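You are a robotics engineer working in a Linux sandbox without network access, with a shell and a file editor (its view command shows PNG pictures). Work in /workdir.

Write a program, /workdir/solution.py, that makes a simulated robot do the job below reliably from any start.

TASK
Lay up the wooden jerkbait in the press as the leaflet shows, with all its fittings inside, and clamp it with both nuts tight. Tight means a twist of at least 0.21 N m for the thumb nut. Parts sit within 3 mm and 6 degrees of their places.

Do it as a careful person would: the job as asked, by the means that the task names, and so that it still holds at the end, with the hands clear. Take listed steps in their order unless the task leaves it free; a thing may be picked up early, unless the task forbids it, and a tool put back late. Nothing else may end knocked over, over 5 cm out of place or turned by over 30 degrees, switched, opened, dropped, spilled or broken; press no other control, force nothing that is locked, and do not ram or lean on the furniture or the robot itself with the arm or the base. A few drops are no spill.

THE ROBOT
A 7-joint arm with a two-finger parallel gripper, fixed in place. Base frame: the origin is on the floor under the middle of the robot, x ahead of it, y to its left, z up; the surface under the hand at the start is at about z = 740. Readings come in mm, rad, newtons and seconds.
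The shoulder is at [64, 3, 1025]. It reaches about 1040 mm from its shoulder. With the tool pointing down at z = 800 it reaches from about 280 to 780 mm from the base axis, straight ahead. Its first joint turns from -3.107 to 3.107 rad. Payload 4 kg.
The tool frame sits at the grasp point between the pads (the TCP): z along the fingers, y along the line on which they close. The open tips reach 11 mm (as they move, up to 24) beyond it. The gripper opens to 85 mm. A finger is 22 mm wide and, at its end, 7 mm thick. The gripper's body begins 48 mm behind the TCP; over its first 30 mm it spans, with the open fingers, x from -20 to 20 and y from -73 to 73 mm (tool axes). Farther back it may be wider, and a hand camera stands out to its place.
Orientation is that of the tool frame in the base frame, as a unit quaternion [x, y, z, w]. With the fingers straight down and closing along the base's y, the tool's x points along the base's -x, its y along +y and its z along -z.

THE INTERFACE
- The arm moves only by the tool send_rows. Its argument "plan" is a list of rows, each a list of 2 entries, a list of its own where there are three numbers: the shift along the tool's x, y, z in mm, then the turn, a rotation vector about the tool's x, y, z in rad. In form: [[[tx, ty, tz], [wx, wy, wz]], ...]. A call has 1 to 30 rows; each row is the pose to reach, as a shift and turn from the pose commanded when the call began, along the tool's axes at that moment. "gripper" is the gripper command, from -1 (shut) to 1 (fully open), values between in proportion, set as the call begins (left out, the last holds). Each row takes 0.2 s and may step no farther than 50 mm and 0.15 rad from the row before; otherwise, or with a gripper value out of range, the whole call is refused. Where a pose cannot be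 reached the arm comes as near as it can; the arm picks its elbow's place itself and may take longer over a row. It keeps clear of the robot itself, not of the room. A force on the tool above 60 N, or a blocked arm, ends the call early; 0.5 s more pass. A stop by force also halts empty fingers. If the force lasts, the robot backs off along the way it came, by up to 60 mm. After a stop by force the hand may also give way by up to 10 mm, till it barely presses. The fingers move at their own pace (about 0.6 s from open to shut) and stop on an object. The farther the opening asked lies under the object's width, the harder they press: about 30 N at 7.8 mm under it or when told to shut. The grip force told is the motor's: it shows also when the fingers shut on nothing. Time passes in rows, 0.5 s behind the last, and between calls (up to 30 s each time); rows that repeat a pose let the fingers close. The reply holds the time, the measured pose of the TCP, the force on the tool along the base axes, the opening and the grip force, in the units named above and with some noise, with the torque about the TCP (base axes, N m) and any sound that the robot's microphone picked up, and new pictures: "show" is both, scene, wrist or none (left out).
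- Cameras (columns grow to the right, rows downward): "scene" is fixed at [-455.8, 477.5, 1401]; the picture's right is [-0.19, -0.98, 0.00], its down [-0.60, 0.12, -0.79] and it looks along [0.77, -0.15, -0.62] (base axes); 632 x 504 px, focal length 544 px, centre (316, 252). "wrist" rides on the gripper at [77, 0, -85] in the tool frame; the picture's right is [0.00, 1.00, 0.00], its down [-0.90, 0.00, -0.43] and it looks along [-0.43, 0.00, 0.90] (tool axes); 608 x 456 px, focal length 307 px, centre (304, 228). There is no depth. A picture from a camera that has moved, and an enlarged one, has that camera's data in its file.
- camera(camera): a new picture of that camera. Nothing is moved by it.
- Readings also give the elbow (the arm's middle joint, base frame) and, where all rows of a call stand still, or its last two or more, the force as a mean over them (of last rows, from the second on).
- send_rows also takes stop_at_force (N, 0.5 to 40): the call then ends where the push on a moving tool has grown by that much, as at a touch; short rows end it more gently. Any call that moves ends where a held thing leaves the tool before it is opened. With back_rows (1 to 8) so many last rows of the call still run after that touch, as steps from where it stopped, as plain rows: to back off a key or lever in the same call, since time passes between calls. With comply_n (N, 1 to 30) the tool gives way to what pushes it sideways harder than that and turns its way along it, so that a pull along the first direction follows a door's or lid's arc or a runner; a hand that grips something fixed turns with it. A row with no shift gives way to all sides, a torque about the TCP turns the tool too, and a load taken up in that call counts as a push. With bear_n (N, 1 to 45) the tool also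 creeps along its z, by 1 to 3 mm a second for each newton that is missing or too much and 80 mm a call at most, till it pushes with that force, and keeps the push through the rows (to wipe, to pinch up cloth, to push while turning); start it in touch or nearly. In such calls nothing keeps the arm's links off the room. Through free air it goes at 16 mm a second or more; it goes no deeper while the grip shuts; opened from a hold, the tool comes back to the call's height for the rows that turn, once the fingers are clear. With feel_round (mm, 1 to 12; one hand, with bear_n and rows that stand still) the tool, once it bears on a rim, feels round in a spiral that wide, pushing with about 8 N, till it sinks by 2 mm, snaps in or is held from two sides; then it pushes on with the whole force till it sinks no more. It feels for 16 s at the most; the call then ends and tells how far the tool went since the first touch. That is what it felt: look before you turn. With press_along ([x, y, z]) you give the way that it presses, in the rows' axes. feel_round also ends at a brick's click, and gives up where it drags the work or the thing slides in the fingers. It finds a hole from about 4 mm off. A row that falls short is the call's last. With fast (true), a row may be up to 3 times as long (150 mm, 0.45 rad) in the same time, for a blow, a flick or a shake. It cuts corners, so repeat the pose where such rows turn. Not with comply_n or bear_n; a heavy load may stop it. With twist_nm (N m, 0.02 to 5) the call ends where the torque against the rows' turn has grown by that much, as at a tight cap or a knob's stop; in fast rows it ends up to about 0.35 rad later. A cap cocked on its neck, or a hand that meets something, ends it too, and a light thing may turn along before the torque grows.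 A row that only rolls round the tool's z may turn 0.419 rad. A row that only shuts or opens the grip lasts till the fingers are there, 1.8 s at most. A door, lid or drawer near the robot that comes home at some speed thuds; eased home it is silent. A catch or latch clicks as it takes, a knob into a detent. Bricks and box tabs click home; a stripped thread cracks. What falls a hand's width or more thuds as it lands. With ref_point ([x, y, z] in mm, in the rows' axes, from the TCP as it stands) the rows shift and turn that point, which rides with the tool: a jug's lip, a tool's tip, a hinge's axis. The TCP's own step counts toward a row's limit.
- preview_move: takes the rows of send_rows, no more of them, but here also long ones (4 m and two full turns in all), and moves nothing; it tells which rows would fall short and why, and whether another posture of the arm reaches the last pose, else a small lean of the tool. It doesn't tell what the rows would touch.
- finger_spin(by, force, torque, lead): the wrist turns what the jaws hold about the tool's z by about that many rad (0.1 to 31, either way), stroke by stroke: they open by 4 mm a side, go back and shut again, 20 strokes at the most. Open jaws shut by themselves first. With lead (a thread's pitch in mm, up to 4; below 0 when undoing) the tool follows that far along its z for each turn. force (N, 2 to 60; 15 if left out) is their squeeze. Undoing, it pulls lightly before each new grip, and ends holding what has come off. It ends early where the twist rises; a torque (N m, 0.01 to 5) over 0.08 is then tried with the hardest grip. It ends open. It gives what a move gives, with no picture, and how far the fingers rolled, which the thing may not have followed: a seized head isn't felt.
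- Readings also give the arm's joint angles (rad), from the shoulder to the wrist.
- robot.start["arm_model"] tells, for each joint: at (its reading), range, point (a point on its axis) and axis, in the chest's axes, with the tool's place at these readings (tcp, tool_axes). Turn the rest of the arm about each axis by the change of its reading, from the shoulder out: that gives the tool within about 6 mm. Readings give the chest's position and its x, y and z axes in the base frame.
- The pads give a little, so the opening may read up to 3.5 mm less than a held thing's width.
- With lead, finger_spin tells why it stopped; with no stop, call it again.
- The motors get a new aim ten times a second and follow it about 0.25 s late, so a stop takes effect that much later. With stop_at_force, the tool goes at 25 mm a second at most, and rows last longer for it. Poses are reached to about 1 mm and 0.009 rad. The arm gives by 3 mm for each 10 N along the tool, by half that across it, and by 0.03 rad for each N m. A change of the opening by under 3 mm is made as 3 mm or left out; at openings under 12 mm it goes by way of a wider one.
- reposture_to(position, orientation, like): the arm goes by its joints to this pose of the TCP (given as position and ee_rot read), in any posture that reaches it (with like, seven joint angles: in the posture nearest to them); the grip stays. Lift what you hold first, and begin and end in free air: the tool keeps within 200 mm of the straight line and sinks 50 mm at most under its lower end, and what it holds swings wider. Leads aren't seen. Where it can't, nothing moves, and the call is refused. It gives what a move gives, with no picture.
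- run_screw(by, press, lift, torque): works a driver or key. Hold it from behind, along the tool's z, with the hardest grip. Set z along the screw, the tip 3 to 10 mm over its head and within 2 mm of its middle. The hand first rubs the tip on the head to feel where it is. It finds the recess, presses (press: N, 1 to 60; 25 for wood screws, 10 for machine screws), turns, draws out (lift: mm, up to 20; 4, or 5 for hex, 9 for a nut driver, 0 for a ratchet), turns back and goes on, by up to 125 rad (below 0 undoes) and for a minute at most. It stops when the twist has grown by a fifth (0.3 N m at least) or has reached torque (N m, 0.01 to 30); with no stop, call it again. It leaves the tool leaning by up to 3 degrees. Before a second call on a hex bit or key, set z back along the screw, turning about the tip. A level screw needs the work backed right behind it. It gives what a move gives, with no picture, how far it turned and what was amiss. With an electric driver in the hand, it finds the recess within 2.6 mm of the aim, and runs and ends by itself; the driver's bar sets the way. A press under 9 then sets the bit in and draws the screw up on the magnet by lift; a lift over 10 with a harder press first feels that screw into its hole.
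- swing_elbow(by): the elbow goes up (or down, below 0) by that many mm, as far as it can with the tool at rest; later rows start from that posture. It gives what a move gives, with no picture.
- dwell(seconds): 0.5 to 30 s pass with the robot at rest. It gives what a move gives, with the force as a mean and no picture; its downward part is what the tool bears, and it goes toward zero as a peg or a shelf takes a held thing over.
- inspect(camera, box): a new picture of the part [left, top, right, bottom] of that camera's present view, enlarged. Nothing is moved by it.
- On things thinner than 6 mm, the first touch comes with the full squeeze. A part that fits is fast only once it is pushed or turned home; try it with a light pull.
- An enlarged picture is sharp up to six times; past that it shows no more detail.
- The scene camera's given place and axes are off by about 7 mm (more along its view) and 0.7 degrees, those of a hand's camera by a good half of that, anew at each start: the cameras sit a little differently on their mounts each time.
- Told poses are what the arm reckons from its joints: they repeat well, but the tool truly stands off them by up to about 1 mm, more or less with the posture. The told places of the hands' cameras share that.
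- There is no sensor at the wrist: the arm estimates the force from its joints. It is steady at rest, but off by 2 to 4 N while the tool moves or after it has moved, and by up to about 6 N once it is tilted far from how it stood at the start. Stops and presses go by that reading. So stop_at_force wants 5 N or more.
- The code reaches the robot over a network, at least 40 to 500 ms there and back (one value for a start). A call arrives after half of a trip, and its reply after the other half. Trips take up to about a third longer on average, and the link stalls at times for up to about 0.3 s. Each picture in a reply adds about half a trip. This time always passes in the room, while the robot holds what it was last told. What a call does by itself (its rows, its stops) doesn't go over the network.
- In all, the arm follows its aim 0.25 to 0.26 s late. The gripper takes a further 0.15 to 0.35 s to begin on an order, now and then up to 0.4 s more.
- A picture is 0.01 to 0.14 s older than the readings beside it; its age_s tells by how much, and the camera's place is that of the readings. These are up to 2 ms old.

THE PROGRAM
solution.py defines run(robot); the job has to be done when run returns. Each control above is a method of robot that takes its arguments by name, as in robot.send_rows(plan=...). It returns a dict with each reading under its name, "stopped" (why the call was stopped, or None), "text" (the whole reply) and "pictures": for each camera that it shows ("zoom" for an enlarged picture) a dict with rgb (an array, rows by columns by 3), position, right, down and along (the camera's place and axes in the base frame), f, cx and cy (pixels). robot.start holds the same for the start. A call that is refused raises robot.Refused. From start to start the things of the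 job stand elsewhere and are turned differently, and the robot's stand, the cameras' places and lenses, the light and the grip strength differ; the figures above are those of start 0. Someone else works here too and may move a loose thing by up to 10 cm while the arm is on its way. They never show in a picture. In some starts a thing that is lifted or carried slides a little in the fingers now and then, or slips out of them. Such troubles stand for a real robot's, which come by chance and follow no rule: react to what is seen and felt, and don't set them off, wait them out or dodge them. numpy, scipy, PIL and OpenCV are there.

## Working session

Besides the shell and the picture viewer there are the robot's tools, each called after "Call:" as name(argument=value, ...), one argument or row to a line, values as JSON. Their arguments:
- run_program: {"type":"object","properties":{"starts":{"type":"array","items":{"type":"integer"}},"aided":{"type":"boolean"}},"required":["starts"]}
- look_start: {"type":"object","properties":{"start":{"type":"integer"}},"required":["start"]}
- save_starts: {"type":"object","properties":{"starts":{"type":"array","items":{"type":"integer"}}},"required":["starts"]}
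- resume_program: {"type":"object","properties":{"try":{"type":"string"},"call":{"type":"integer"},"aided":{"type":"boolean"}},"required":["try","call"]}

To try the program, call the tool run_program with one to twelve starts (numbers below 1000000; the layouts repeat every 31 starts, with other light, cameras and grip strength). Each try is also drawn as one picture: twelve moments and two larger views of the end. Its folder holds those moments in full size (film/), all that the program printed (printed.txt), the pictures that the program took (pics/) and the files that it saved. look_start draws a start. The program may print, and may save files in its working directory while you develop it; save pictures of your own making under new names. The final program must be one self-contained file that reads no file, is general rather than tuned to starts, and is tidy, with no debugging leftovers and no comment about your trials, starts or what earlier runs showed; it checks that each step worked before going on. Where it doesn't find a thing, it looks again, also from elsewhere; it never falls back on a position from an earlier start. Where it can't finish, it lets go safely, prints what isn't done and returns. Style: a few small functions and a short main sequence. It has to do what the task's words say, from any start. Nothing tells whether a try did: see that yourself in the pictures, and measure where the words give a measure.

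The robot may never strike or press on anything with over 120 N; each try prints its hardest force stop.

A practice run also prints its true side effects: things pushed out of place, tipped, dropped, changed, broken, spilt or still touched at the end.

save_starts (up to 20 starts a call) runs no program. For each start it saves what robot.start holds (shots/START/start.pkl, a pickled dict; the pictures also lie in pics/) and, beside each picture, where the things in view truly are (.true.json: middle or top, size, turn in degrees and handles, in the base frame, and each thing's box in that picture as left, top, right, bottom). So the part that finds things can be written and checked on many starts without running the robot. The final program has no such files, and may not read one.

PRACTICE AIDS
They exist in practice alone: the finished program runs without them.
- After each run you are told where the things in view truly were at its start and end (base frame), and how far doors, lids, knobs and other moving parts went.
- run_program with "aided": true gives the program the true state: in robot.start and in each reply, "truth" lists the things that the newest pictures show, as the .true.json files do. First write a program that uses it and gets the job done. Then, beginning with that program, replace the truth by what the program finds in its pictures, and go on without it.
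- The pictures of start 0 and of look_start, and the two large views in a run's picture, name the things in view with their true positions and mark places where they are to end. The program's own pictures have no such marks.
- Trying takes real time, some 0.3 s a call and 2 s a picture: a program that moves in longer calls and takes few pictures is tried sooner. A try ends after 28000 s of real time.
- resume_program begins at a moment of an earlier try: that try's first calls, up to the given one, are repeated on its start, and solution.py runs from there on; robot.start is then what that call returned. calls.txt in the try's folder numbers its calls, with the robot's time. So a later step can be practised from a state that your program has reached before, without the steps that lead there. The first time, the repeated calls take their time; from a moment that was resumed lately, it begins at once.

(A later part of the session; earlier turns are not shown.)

Call:
run_program(
  starts=[2,14],
  aided=true,
)

```text
start 2: the program ran to its end; ended at 557 s after 344 calls; force stops 0; side effects: jerk press is still touched; picture: runs/015_start2/film.png
truly, at the start (base frame, mm): glue press middle [330.0, 357.0, 777.0], turned 29.0 degrees; grooved lure half middle [78.0, 528.0, 757.0], turned -51.0 degrees; wire harness middle [197.0, 623.0, 762.0], turned -51.0 degrees; large lead weight middle [576.0, -9.0, 761.0], turned -46.0 degrees; medium lead weight middle [546.0, 146.0, 759.0], turned 118.0 degrees; small lead weight middle [465.0, 96.0, 759.0], turned -106.0 degrees; red rattle middle [614.0, 93.0, 759.0], turned 132.0 degrees; beech dowel middle [620.0, 138.0, 759.0], turned 127.0 degrees; beech dowel middle [711.0, 109.0,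 759.0], turned -42.0 degrees; plain lure half middle [141.0, 578.0, 757.0], turned -51.0 degrees; clamp bar middle [644.0, -30.0, 763.0], turned 42.0 degrees; thumb nut middle [662.0, 107.0, 757.0], turned -132.0 degrees; thumb nut middle [643.0, 189.0, 757.0], turned -107.0 degrees; jerkbait board middle [144.0, 581.0, 750.0], turned -51.0 degrees; jerkbait leaflet middle [606.0, 588.0, 873.0], turned -56.0 degrees
truly, at the end (base frame, mm): glue press middle [290.0, 292.0, 775.0], turned 40.0 degrees; grooved lure half middle [290.0, 293.0, 762.0], turned 40.0 degrees; wire harness middle [302.0, 280.0, 769.0], turned 40.0 degrees; plain lure half middle [291.0, 292.0, 779.0], turned 40.0 degrees; clamp bar middle [291.0, 293.0, 796.0], turned 40.0 degrees; thumb nut middle [187.0, 205.0, 816.0], turned 33.0 degrees; thumb nut middle [643.0, 189.0, 757.0], turned -107.0 degrees; jerkbait board middle [144.0, 581.0, 750.0], turned -51.0 degrees; weights board middle [613.0, 75.0, 747.0], turned -46.0 degrees
Traceback (most recent call last):
  File "solution.py", line 1044, in call
    r = getattr(self._robot, name)(**kw)
Refused: row 1 steps farther than a row can; nothing moved
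calls 344 cpu 42

start 14: the program ran to its end; ended at 875 s after 369 calls; force stops 0; side effects: none; picture: runs/015_start14/film.png
truly, at the start (base frame, mm): glue press middle [400.0, 390.0, 777.0], turned -115.0 degrees; grooved lure half middle [172.0, 492.0, 757.0], turned -43.0 degrees; wire harness middle [275.0, 603.0, 762.0], turned -43.0 degrees; large lead weight middle [745.0, 181.0, 759.0], turned 68.0 degrees; medium lead weight middle [621.0, 196.0, 759.0], turned -26.0 degrees; small lead weight middle [696.0, 190.0, 759.0], turned -138.0 degrees; red rattle middle [636.0, 277.0, 759.0], turned 112.0 degrees; beech dowel middle [533.0, 169.0, 759.0], turned -54.0 degrees; beech dowel middle [516.0, 138.0, 759.0], turned -92.0 degrees; plain lure half middle [226.0, 550.0, 757.0], turned -43.0 degrees; clamp bar middle [716.0, 46.0, 759.0], turned 129.0 degrees; thumb nut middle [653.0, 228.0, 757.0], turned -46.0 degrees; thumb nut middle [706.0, 149.0, 757.0], turned 48.0 degrees; jerkbait board middle [229.0, 554.0, 750.0], turned -43.0 degrees
truly, at the end (base frame, mm): glue press middle [400.0, 390.0, 777.0], turned -115.0 degrees; grooved lure half middle [401.0, 390.0, 763.0], turned -115.0 degrees; wire harness middle [276.0, 604.0, 762.0], turned -43.0 degrees; plain lure half middle [401.0, 391.0, 780.0], turned -115.0 degrees; clamp bar middle [400.0, 390.0, 797.0], turned -116.0 degrees; thumb nut middle [458.0, 512.0, 813.0], turned -35.0 degrees; thumb nut middle [342.0, 268.0, 813.0], turned 63.0 degrees; weights board middle [665.0, 142.0, 747.0], turned -46.0 degrees; jerkbait board middle [229.0, 554.0, 750.0], turned -43.0 degrees; jerkbait leaflet middle [704.0, 497.0, 873.0], turned -44.0 degrees
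calls 369 cpu 42
```

```bash
cd /workdir; grep -v "found" runs/015_start14/log.txt | cut -c1-330 | head -150
```

```text
[11] calibration 0.8532486733261603 [ 3.09 -1.87 -3.15] [-6.49  3.34 -4.08]
[36] leaflet 0.6881315712460663 [637.5  428.14 742.28]
[51] pick grooved half [  1.37 508.69 777.61   1.03  -0.    -0.  ] grasp [-10.    -0.    10.87] 0.0
[57]   settle grooved half 0.81 shift [-0.01  0.17 -0.15] at [171.22 491.34 766.6 ] tilt 0.0
[59]   settle grooved half 0.8 shift [ 0.06  0.05 -0.07] at [171.28 491.39 766.53] tilt 0.0
[61]   lower None short -0.5 [0.0, 0.1, -0.1]
[62]   width 53.6 32.2
[63]   lifted None 53.6
[64]   in hand 0.79 width 53.6 moved [-0.27 -0.17  0.37] [ 2.43 -0.32  1.1 ]
[64] place grooved half [  0.86 526.26 783.73   0.27  -0.     0.  ]
[68]   settle press 0.53 shift [ 0.8   0.62 -0.49] at [400.22 390.06 772.51] tilt 0.0
[70]   in hand 0.81 width 53.6 moved [ 0.12  0.   -0.17] [0.75 1.66 0.73]
[70]   settle press 0.52 shift [ 0.   -0.01 -0.  ] at [400.22 390.05 772.51] tilt 0.0
[72]   lower None short 0.63 [0.2, -1.3, 0.2]
[78]   settle press 0.39 shift [-0.17 -0.38  0.08] at [400.05 389.67 772.6 ] tilt 0.0
[78]   settle grooved half 0.84 shift [-0.14 -0.01 -0.55] at [400.08 390.04 771.96] tilt 0.0
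[78] CHECK grooved half [ 0.07 -0.12 -0.55] [ 0.01 -0.03 -0.18]
[78] pick wire harness [  1.22 655.18 784.26   1.18  -0.01  -0.01] grasp [ 2.   -0.   21.57] 0.0
[83]   settle wire harness 0.64 shift [0.24 0.28 0.21] at [287.08 615.98 762.9 ] tilt 0.0
[85]   settle wire harness 0.65 shift [ 0.16 -0.01 -0.01] at [287.24 615.97 762.89] tilt 0.001
[87]   lower None short 0.24 [-1.0, -0.6, 0.0]
[88]   width 0.0 22.2
[89]   lifted stopped in row 3: the held thing left the tool; the commanded pose is now the measured one 0.0
[90]   in hand 0.23 width 0.0 moved [2.72 0.4  0.02] [49.81 13.27  5.6 ]
[90] place wire harness [  0.85 513.68 793.84   0.28   0.05   0.02]
[94]   settle grooved half 0.81 shift [-0.49  0.09 -0.37] at [399.59 390.13 771.59] tilt 0.001
[96]   in hand 0.24 width 0.0 moved [1.96 0.27 0.16] [-35.04 -42.58   0.89]
[96]   settle grooved half 0.82 shift [0.05 0.06 0.06] at [399.63 390.19 771.65] tilt 0.001
[98]   lower None short 0.33 [-1.2, -0.9, 1.1]
[104]   settle grooved half 0.81 shift [ 0.94 -0.73 -0.32] at [400.58 389.46 771.33] tilt 0.001
[104]   settle wire harness 0.28 shift [-0.33 -1.33  0.52] at [399.31 388.86 772.17] tilt 0.0
[104] CHECK wire harness [-0.25 -1.19  0.2 ] [ 0.    0.01 -0.27]
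[104] pick medium weight [  0.34 593.26 785.14   0.97  -0.    -0.  ] grasp [-0.    0.   25.54] 0.0
[109]   settle medium weight 0.78 shift [0.4  0.1  0.18] at [620.7  195.47 759.77] tilt 0.0
[111]   settle medium weight 0.71 shift [ 0.09 -0.02 -0.05] at [620.78 195.45 759.72] tilt 0.0
[113]   lower None short -0.47 [-1.5, 0.1, 1.2]
[114]   width 11.2 31.7
[115]   lifted None 11.2
[116]   in hand 0.64 width 11.2 moved [0.25 0.03 1.16] [ 0.11  2.15 -0.01]
[116] place medium weight [  0.9  559.23 797.51  -0.03   0.     0.01]
[120]   settle grooved half 0.87 shift [-0.31  0.32  0.81] at [400.27 389.79 772.15] tilt 0.0
[122]   in hand 0.59 width 11.2 moved [-0.07  0.02  0.13] [ 0.18  2.17 -0.01]
[122]   settle grooved half 0.8 shift [-0.   -0.01  0.  ] at [400.27 389.78 772.15] tilt 0.0
[124]   lower None short 2.72 [-0.3, -1.1, 6.2]
[130]   settle grooved half 0.79 shift [ 0.37 -0.12 -0.25] at [400.64 389.66 771.9 ] tilt 0.0
[130]   settle medium weight 0.85 shift [ 0.4  -0.06  1.83] at [409.13 436.63 773.96] tilt 0.0
[130] CHECK medium weight [0.01 0.07 2.08] [ 0.01  0.01 -0.04]
[130] pick large weight [  0.26 707.15 784.8    0.26  -0.01  -0.  ] grasp [-0.    0.   25.55] 0.0
[135]   settle large weight 0.8 shift [0.8  0.28 0.56] at [744.46 181.14 759.81] tilt 0.0
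[137]   settle large weight 0.8 shift [-0.04  0.04  0.12] at [744.42 181.18 759.93] tilt 0.0
[139]   lower None short -0.48 [1.1, -0.7, 0.8]
[140]   width 14.0 32.2
[141]   lifted None 14.0
[142]   in hand 0.68 width 14.0 moved [0.05 0.04 0.58] [ 0.06 -1.51 -0.01]
[142] place large weight [  0.88 525.76 797.55   0.25  -0.    -0.  ]
[146]   settle grooved half 0.82 shift [-0.12  0.06 -0.02] at [400.52 389.71 771.88] tilt 0.0
[148]   in hand 0.59 width 13.6 moved [-0.01 -0.    0.  ] [0.15 1.89 0.  ]
[148]   settle grooved half 0.81 shift [ 0.02 -0.01  0.01] at [400.53 389.7  771.88] tilt 0.001
[150]   lower None short 3.37 [-0.1, -1.2, 5.9]
[156]   settle grooved half 0.79 shift [0.03 0.11 0.57] at [400.56 389.82 772.46] tilt 0.0
[156]   settle large weight 0.81 shift [-0.35 -0.1   2.67] at [393.14 406.24 774.54] tilt 0.0
[156] CHECK large weight [-0.4   0.04  2.09] [ 0.02 -0.   -0.13]
[156] pick small weight [  0.29 662.74 784.87   1.54  -0.01  -0.  ] grasp [-0.   -0.   25.52] 0.0
[161]   settle small weight 0.72 shift [0.75 0.44 0.1 ] at [695.82 189.96 759.45] tilt 0.001
[163]   settle small weight 0.67 shift [-0.06  0.    0.06] at [695.77 189.97 759.51] tilt 0.0
[165]   lower None short -0.33 [-1.5, 0.4, -2.0]
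[166]   width 9.2 31.6
[167]   lifted None 9.2
[168]   in hand 0.65 width 9.2 moved [-0.03  0.03  0.21] [-0.14  2.6  -0.  ]
[168] place small weight [  0.87 501.4  797.86  -0.     0.     0.01]
[172]   settle grooved half 0.8 shift [-0.09 -0.18 -0.19] at [400.47 389.64 772.27] tilt 0.0
[174]   in hand 0.59 width 9.2 moved [-0.09  0.03  0.09] [-0.09 -1.11 -0.  ]
[174]   settle grooved half 0.79 shift [ 0.02 -0.02 -0.01] at [400.5  389.62 772.25] tilt 0.0
[176]   lower None short 2.66 [-1.0, -1.7, 5.6]
[182]   settle grooved half 0.72 shift [-0.01 -0.09 -0.3 ] at [400.49 389.53 771.95] tilt 0.0
[182]   settle small weight 0.81 shift [ 0.03 -0.09  1.7 ] at [383.67 383.13 773.95] tilt 0.0
[182] CHECK small weight [0.03 0.03 2.  ] [0.01 0.01 0.  ]
[182] pick rattle [  0.45 637.76 784.92   1.12  -0.01  -0.02] grasp [-0.    0.   25.54] 0.0
[187]   settle rattle 0.79 shift [ 0.52 -0.01  0.01] at [635.93 276.4  759.39] tilt 0.0
[189]   settle rattle 0.78 shift [0.06 0.01 0.01] at [635.99 276.4  759.4 ] tilt 0.0
[191]   lower None short -0.25 [0.3, -0.3, 0.5]
[192]   width 11.6 31.3
[193]   lifted None 11.6
[194]   in hand 0.43 width 11.6 moved [0.1  0.05 0.7 ] [-1.05 -0.98 -0.  ]
[194] place rattle [  0.83 529.01 797.94  -1.27  -0.    -0.  ]
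[198]   settle grooved half 0.74 shift [-0.12  0.45 -0.12] at [400.37 389.98 771.82] tilt 0.0
[200]   in hand 0.66 width 11.2 moved [ 0.08  0.   -0.14] [-0.86  0.79 -0.  ]
[200]   settle grooved half 0.73 shift [ 0.01 -0.   -0.02] at [400.38 389.98 771.8 ] tilt 0.0
[202]   lower None short 3.04 [-0.1, -2.1, 5.1]
[208]   settle grooved half 0.68 shift [0.02 0.12 0.06] at [400.4  390.09 771.87] tilt 0.0
[208]   settle rattle 0.77 shift [0.39 0.33 2.07] at [416.39 391.79 773.86] tilt 0.0
[208] CHECK rattle [-0.37  0.24  2.  ] [-0.    0.01  0.07]
[208] pick head dowel [  0.29 476.17 785.06   0.49   0.     0.01] grasp [-0.    0.   25.49] 0.0
[213]   settle head dowel 0.75 shift [ 0.4  -0.52 -1.03] at [515.78 137.59 758.54] tilt 0.0
[215]   settle head dowel 0.73 shift [-0.07  0.05 -0.04] at [515.71 137.64 758.51] tilt 0.0
[217]   lower None short 0.01 [-0.4, 1.3, 0.3]
[218]   width 7.6 32.2
[219]   lifted None 7.6
[220]   in hand 0.58 width 7.6 moved [ 0.09 -0.01 -0.28] [ 0.61  7.41 -0.02]
[220] place head dowel [  0.86 571.15 797.07  -1.3    0.01   0.  ]
[224]   settle grooved half 0.71 shift [ 0.07 -0.1  -0.29] at [400.46 389.99 771.57] tilt 0.0
[226]   in hand 0.64 width 7.6 moved [ 0.07  0.02 -0.03] [ 0.59 -2.51 -0.01]
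[226]   settle grooved half 0.72 shift [-0.01 -0.01 -0.01] at [400.45 389.98 771.56] tilt 0.0
[228]   lower None short 2.76 [-2.3, -1.9, 7.0]
[234]   settle grooved half 0.58 shift [-0.21  0.37  0.22] at [400.24 390.35 771.78] tilt 0.0
[234]   settle head dowel 0.73 shift [0.08 0.79 2.23] at [433.54 432.7  773.79] tilt 0.0
[234] CHECK head dowel [-0.53  0.27  2.02] [0.03 0.02 0.29]
[234] pick tail dowel [  0.34 501.75 785.14  -0.08   0.02   0.01] grasp [-0.    0.   25.49] 0.0
[239]   settle tail dowel 0.7 shift [ 0.57 -0.31 -0.7 ] at [532.76 168.74 758.95] tilt 0.0
[241]   settle tail dowel 0.7 shift [-0.04  0.06 -0.  ] at [532.72 168.8  758.95] tilt 0.0
[243]   lower None short 0.46 [-1.5, -0.8, -2.1]
[244]   width 8.0 31.6
[245]   lifted None 8.0
[246]   in hand 0.56 width 8.0 moved [-0.13  0.07 -0.3 ] [ 0.32  6.15 -0.  ]
[246] place tail dowel [  0.81 482.85 797.45  -1.25   0.01   0.  ]
[250]   settle grooved half 0.75 shift [ 0.49 -0.36  0.96] at [400.73 389.99 772.74] tilt 0.0
[252]   in hand 0.6 width 8.0 moved [ 0.07  0.02 -0.09] [-0.11 -4.08 -0.  ]
[252]   settle grooved half 0.73 shift [ 0.02  0.01 -0.1 ] at [400.74 390.   772.64] tilt 0.0
[254]   lower None short 2.09 [-0.9, -1.2, 2.8]
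[260]   settle grooved half 0.63 shift [ 0.06  0.6  -0.74] at [400.81 390.61 771.9 ] tilt 0.0
[260]   settle tail dowel 0.77 shift [0.04 0.76 1.22] at [393.68 349.89 773.86] tilt 0.0
[260] CHECK tail dowel [-0.15  0.08  1.97] [ 0.01 -0.   -0.06]
[260] pick plain half [  1.29 576.48 772.89   1.11  -0.    -0.  ] grasp [-5.   -0.   22.87] 0.0
[266]   settle plain half 0.6 shift [ 0.3   0.34 -0.75] at [226.13 550.16 749.28] tilt 0.0
[268]   settle plain half 0.61 shift [-0.   -0.02 -0.01] at [226.13 550.14 749.27] tilt 0.0
[270]   lower None short 0.36 [-0.1, -0.9, 0.5]
[271]   width 53.6 31.9
[272]   lifted None 53.6
[273]   in hand 0.54 width 53.6 moved [-0.36  0.02 -0.18] [ -0.41 -16.2   -0.97]
[273] place plain half [  0.86 523.04 795.03   0.27   0.    -0.01]
[277]   settle grooved half 0.65 shift [ 0.23 -0.63  0.85] at [401.04 389.98 772.75] tilt 0.0
[279]   in hand 0.6 width 53.6 moved [ 0.03  0.04 -0.58] [-0.72  0.1   0.46]
[279]   settle grooved half 0.65 shift [-0. -0. -0.] at [401.04 389.98 772.75] tilt 0.0
[281]   lower None short 0.81 [0.6, -0.9, -1.0]
[287]   settle grooved half 0.14 shift [-0.25 -0.01 11.64] at [400.79 389.97 784.39] tilt 0.001
[287]   settle plain half 0.59 shift [-0.34 -0.06  0.68] at [400.7  389.92 773.43] tilt 0.015
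[287] CHECK plain half [ 0.2  -0.28  0.68] [-0.36 -0.8  -0.17]
[287] pick clamp bar [  0.15 623.69 782.7   -1.03   0.07   0.04] grasp [62.   -0.   26.57] 0.0
[292]   settle clamp bar 0.71 shift [ 0.17  0.5  -0.33] at [714.8   47.05 751.06] tilt 0.075
[294]   settle clamp bar 0.72 shift [0.01 0.07 0.02] at [714.8   47.12 751.08] tilt 0.075
[296]   lower None short -0.04 [-1.0, 0.0, 0.3]
[297]   width 28.0 31.5
[298]   lifted None 28.0
[299]   in hand 0.76 width 28.0 moved [0.   0.06 0.67] [0.24 5.81 2.21]
[299] place clamp bar [  0.82 458.05 817.08   0.31   0.     0.01]
[303]   settle press 0.59 shift [-1.11 -0.7  -0.29] at [399.11 389.35 772.23] tilt 0.001
[305]   in hand 0.69 width 28.0 moved [-0.01 -0.03 -0.96] [-0.08  3.65  0.83]
[305]   settle press 0.58 shift [ 0.32 -0.08  0.18] at [399.43 389.26 772.4 ] tilt 0.001
[307]   lower None short 0.24 [-0.9, 1.2, -0.1]
[313]   settle press 0.37 shift [-0.63 -0.23 -1.04] at [398.8  389.03 771.36] tilt 0.0
```

View /workdir/runs/015_start14/film.png

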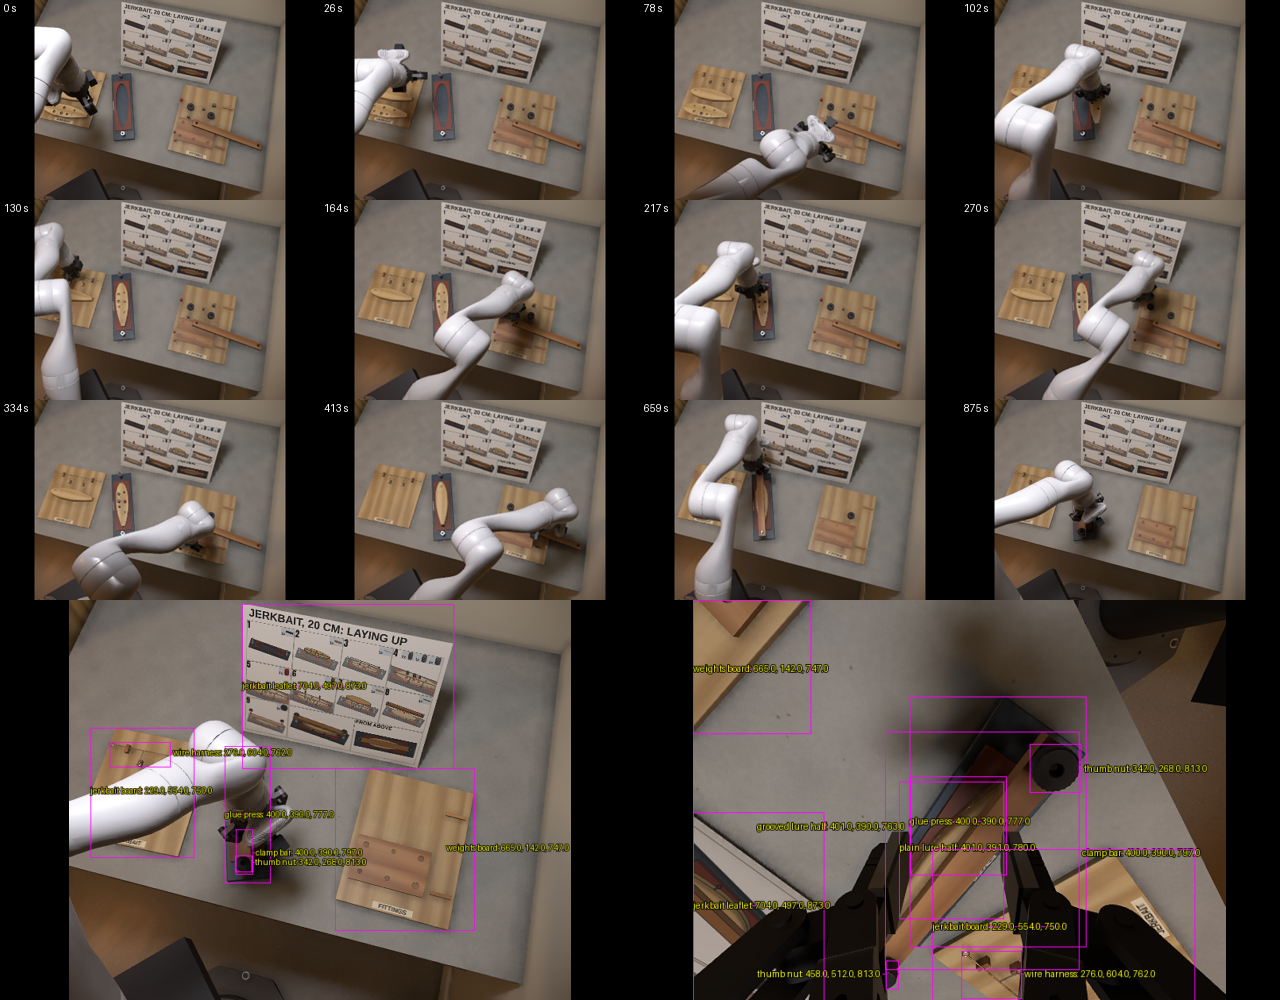

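```bash
cd /workdir && wc -l src/*.py && cat src/a_base.py src/b_shapes.py
```

```text
   87 src/a_base.py
   99 src/b_shapes.py
  209 src/c_vision.py
  137 src/d_arm.py
  189 src/e_parts.py
  293 src/f_job.py
   16 src/z_main.py
 1030 total
"""Lay up the wooden jerkbait in its press and clamp it with both thumb nuts.

Every part is found by fitting a model of its edges to pictures from the wrist
camera. Poses are 4 x 4 matrices; lengths are in mm, angles in rad.
"""
import itertools

import cv2
import numpy as np
from numpy.linalg import inv, norm
from scipy import fft
from scipy.interpolate import PchipInterpolator
from scipy.spatial.transform import Rotation

TABLE = 740.0
SHOULDER = np.array([60.0, 0.0, 1025.0])
UP = np.array([0.0, 0.0, 1.0])


class Trouble(Exception):
    """A step did not work out."""


# ---------------------------------------------------------------- geometry

def pose(shift=(0, 0, 0), turn=(0, 0, 0)):
    T = np.eye(4)
    T[:3, :3] = cv2.Rodrigues(np.array(turn, float))[0]
    T[:3, 3] = shift
    return T


def at(x=0.0, y=0.0, z=0.0, yaw=0.0):
    return pose((x, y, z), (0, 0, yaw))


def pitched(angle):
    return pose(turn=(0, angle, 0))


def rolled(angle):
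    return pose(turn=(angle, 0, 0))


def turn_of(T):
    return Rotation.from_matrix(T[:3, :3]).as_rotvec()


def apply(T, points):
    return np.asarray(points, float) @ T[:3, :3].T + T[:3, 3]


def unit(v):
    return v / np.maximum(norm(v, axis=-1, keepdims=True), 1e-9)


def wrap(angle):
    return (angle + np.pi) % (2 * np.pi) - np.pi


def azimuth(p):
    return np.arctan2(p[1] - SHOULDER[1], p[0] - SHOULDER[0])


def radius(p):
    return norm(p[:2] - SHOULDER[:2])


def tilt(T):
    return np.arccos(np.clip(abs(T[2, 2]), 0, 1))


DOWN = rolled(np.pi)


def to_polar(T):
    """A tool pose as azimuth, radius, height, heading against the azimuth, and lean."""
    q = Rotation.from_matrix((T @ DOWN)[:3, :3]).as_quat()
    heading, p = 2 * np.arctan2(q[2], q[3]), T[:3, 3]
    lean = turn_of(at(yaw=-azimuth(p)) @ T @ DOWN @ at(yaw=-heading) @ at(yaw=azimuth(p)))
    return np.array([azimuth(p), radius(p), p[2], wrap(heading - azimuth(p)), lean[0], lean[1]])


def from_polar(az, r, z, heading=0.0, lean_x=0.0, lean_y=0.0):
    return at(*SHOULDER[:2], 0, az) @ pose((r, 0, z), (lean_x, lean_y, 0)) @ at(yaw=heading) @ DOWN


# ---------------------------------------------------------------- the parts' shapes
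# Edges are rows of: point, direction, the normals of the two faces that meet
# there, and whether it is a crease (else it shows only as a silhouette).

def edge_rows(start, end, normal_a, normal_b, crease):
    columns = np.broadcast_arrays((start + end) / 2, unit(end - start), normal_a, normal_b)
    return np.column_stack([*columns, np.full(len(start), float(crease))])


def polygon(corners, step=5.0, closed=True):
    corners = np.array(corners, float)
    pairs = zip(corners, np.roll(corners, -1, 0) if closed else corners[1:])
    points = [np.linspace(a, b, max(1, round(norm(b - a) / step)), endpoint=False) for a, b in pairs]
    return np.vstack(points + [corners[:1] if closed else corners[-1:]])


def circle(r, x=0.0, y=0.0, count=24):
    angles = np.linspace(0, 2 * np.pi, count + 1)
    return (x, y) + r / np.cos(np.pi / count) ** 0.8 * np.c_[np.cos(angles), np.sin(angles)]


def rectangle(length, width, step=6.0):
    return polygon(np.array([(-1, -1), (1, -1), (1, 1), (-1, 1)]) * (length / 2, width / 2), step)


def fish(xs, widths, grow=0.0):
    """A lure outline, head towards -x."""
    x = np.linspace(xs[0], xs[-1], 41)
    w = PchipInterpolator(xs, widths)(x) + grow
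    x[[0, -1]] += (-grow, grow)
    return np.vstack([np.c_[x, -w], [(x[-1], 0)], np.c_[x, w][::-1], [(x[0], 0), (x[0], -w[0])]])


def raised(outline, z):
    return np.c_[outline, np.full(len(outline), float(z))]


def marks(outline, z, facing=UP):
    """A line on a flat face."""
    ring = raised(outline, z)
    return edge_rows(ring[:-1], ring[1:], facing, facing, True)


def loft(*levels, upright=0, skip=()):
    """The edges of a convex body through (outline, z) levels, from the bottom up."""
    rings = [raised(*level) for level in levels]
    bands = [unit(np.cross(np.diff(a, axis=0), b[1:] + b[:-1] - a[1:] - a[:-1])) for a, b in zip(rings, rings[1:])]
    faces = [-UP] + bands + [UP]
    rows = [edge_rows(ring[:-1], ring[1:], faces[i], faces[i + 1], True)
            for i, ring in enumerate(rings) if i not in skip]
    for a, b, band in zip(rings, rings[1:], bands):
        if upright and b[0, 2] - a[0, 2] > 3:
            cuts = [a[:-1] + (b - a)[:-1] * t for t in np.linspace(0.05, 0.95, upright + 1)]
            rows += [edge_rows(c, d, np.roll(band, 1, 0), band, False) for c, d in zip(cuts, cuts[1:])]
    return np.vstack(rows)


def rod(*levels, x=0.0, y=0.0, **options):
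    return loft(*[(circle(r, x, y), z) for r, z in levels], **options)


def peg_edges(r):
    return rod((r - 1.2, -10), (r, -8.8), (r, 8.8), (r - 1.2, 10), upright=10)


LURE_X = [-100, -91, -82, -72, -60, -45, -20, 0, 10, 20, 30, 60, 75, 90, 100]
LURE_W = [4.6, 12.2, 16.9, 20.4, 23.4, 26, 26.9, 26.75, 26.3, 25.2, 23.6, 18, 14.3, 10, 6.9]
FLANK_X = [-96, -88, -82, -72, -60, -45, -20, 0, 10, 20, 30, 60, 75, 90, 96]
FLANK_W = [3.4, 9.5, 12.6, 16.3, 19.3, 21.9, 22.6, 22.7, 22.3, 21.2, 19.6, 13.9, 10.2, 5.9, 4.1]
OUTLINE, FLANK = fish(LURE_X, LURE_W), fish(FLANK_X, FLANK_W)
HOLES = [(-46, -12.5, 6.2), (-12, -13.5, 7.4), (13, -12.5, 5.1), (-8, 13.5, 6.2), (-52, 12, 4.3), (40, 11, 4.3)]
DROPS = [(-29, -26.5), (34, -23)]
STUDS = (-135.0, 135.0)

PLATE_EDGES = np.vstack([marks(rectangle(310, 90, 10), -17), marks(rectangle(230, 72), -11)]
                        + [rod((4, 33), (4, 40), (3, 41), x=x, upright=6, skip=[0, 1]) for x in STUDS])
FRAME_EDGES = np.vstack([PLATE_EDGES] + [rod((8, -17), (8, 17), x=x, upright=6, skip=[0]) for x in STUDS])
PRESS_EDGES = np.vstack([FRAME_EDGES, marks(fish(LURE_X, LURE_W, 0.8), -11)])
GROOVED_EDGES = np.vstack(
    [marks(OUTLINE, 0)] + [marks(circle(r, x, y), 0) for x, y, r in HOLES]
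    + [marks(polygon([(-97, y), (97, y)], 8, False), 0) for y in (-2, 2)]
    + [marks(polygon([(x + dx, -3), (x + dx, y)], 5, False), 0) for x, y in DROPS for dx in (-2, 2)])
PLAIN_EDGES = np.vstack(
    [loft((OUTLINE, 0), (OUTLINE, 11), (FLANK, 17)), marks(circle(5, -75, 3.4), 17), marks(circle(1.8, -75, 3.4, 12), 17)])
HARNESS_EDGES = np.vstack(
    [marks(polygon([(-102, side), (102, side)], 5, False), 0) for side in (-1, 1)]
    + [marks(polygon([(x + side, -2), (x + side, -29)], 4, False), 0) for x, _ in DROPS for side in (-1, 1)]
    + [marks(circle(r, x, y, 12), 0) for r in (3.6, 5.6)
       for x, y in [(-107.6, 0), (107.6, 0)] + [(x, -34.6) for x, _ in DROPS]])
BAR_EDGES = np.vstack(
    [loft((rectangle(300, 28), 0), (rectangle(300, 28), 16))] + [marks(circle(5.25, x), 16) for x in STUDS])
NUT_EDGES = np.vstack(
    [rod((15.3, 5), (15.3, 15.7), (14, 17), upright=4), marks(circle(5.1), 17), marks(circle(8.5), 0, -UP)])
LEAFLET_FOOT = marks(polygon([(-210, 0), (210, 0)], 6, False), 0)
LEAFLET_EDGES = np.vstack([LEAFLET_FOOT] + [edge_rows(side[:-1], side[1:], UP, UP, True) for side in
                                            [np.linspace((x, 0, 0), (x, 141, 265), 40) for x in (-210, 210)]])
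LEAFLET_SHEET = np.vstack([np.linspace((x, 0, 0), (x, 141, 265), 20) for x in range(-210, 211, 15)])
```

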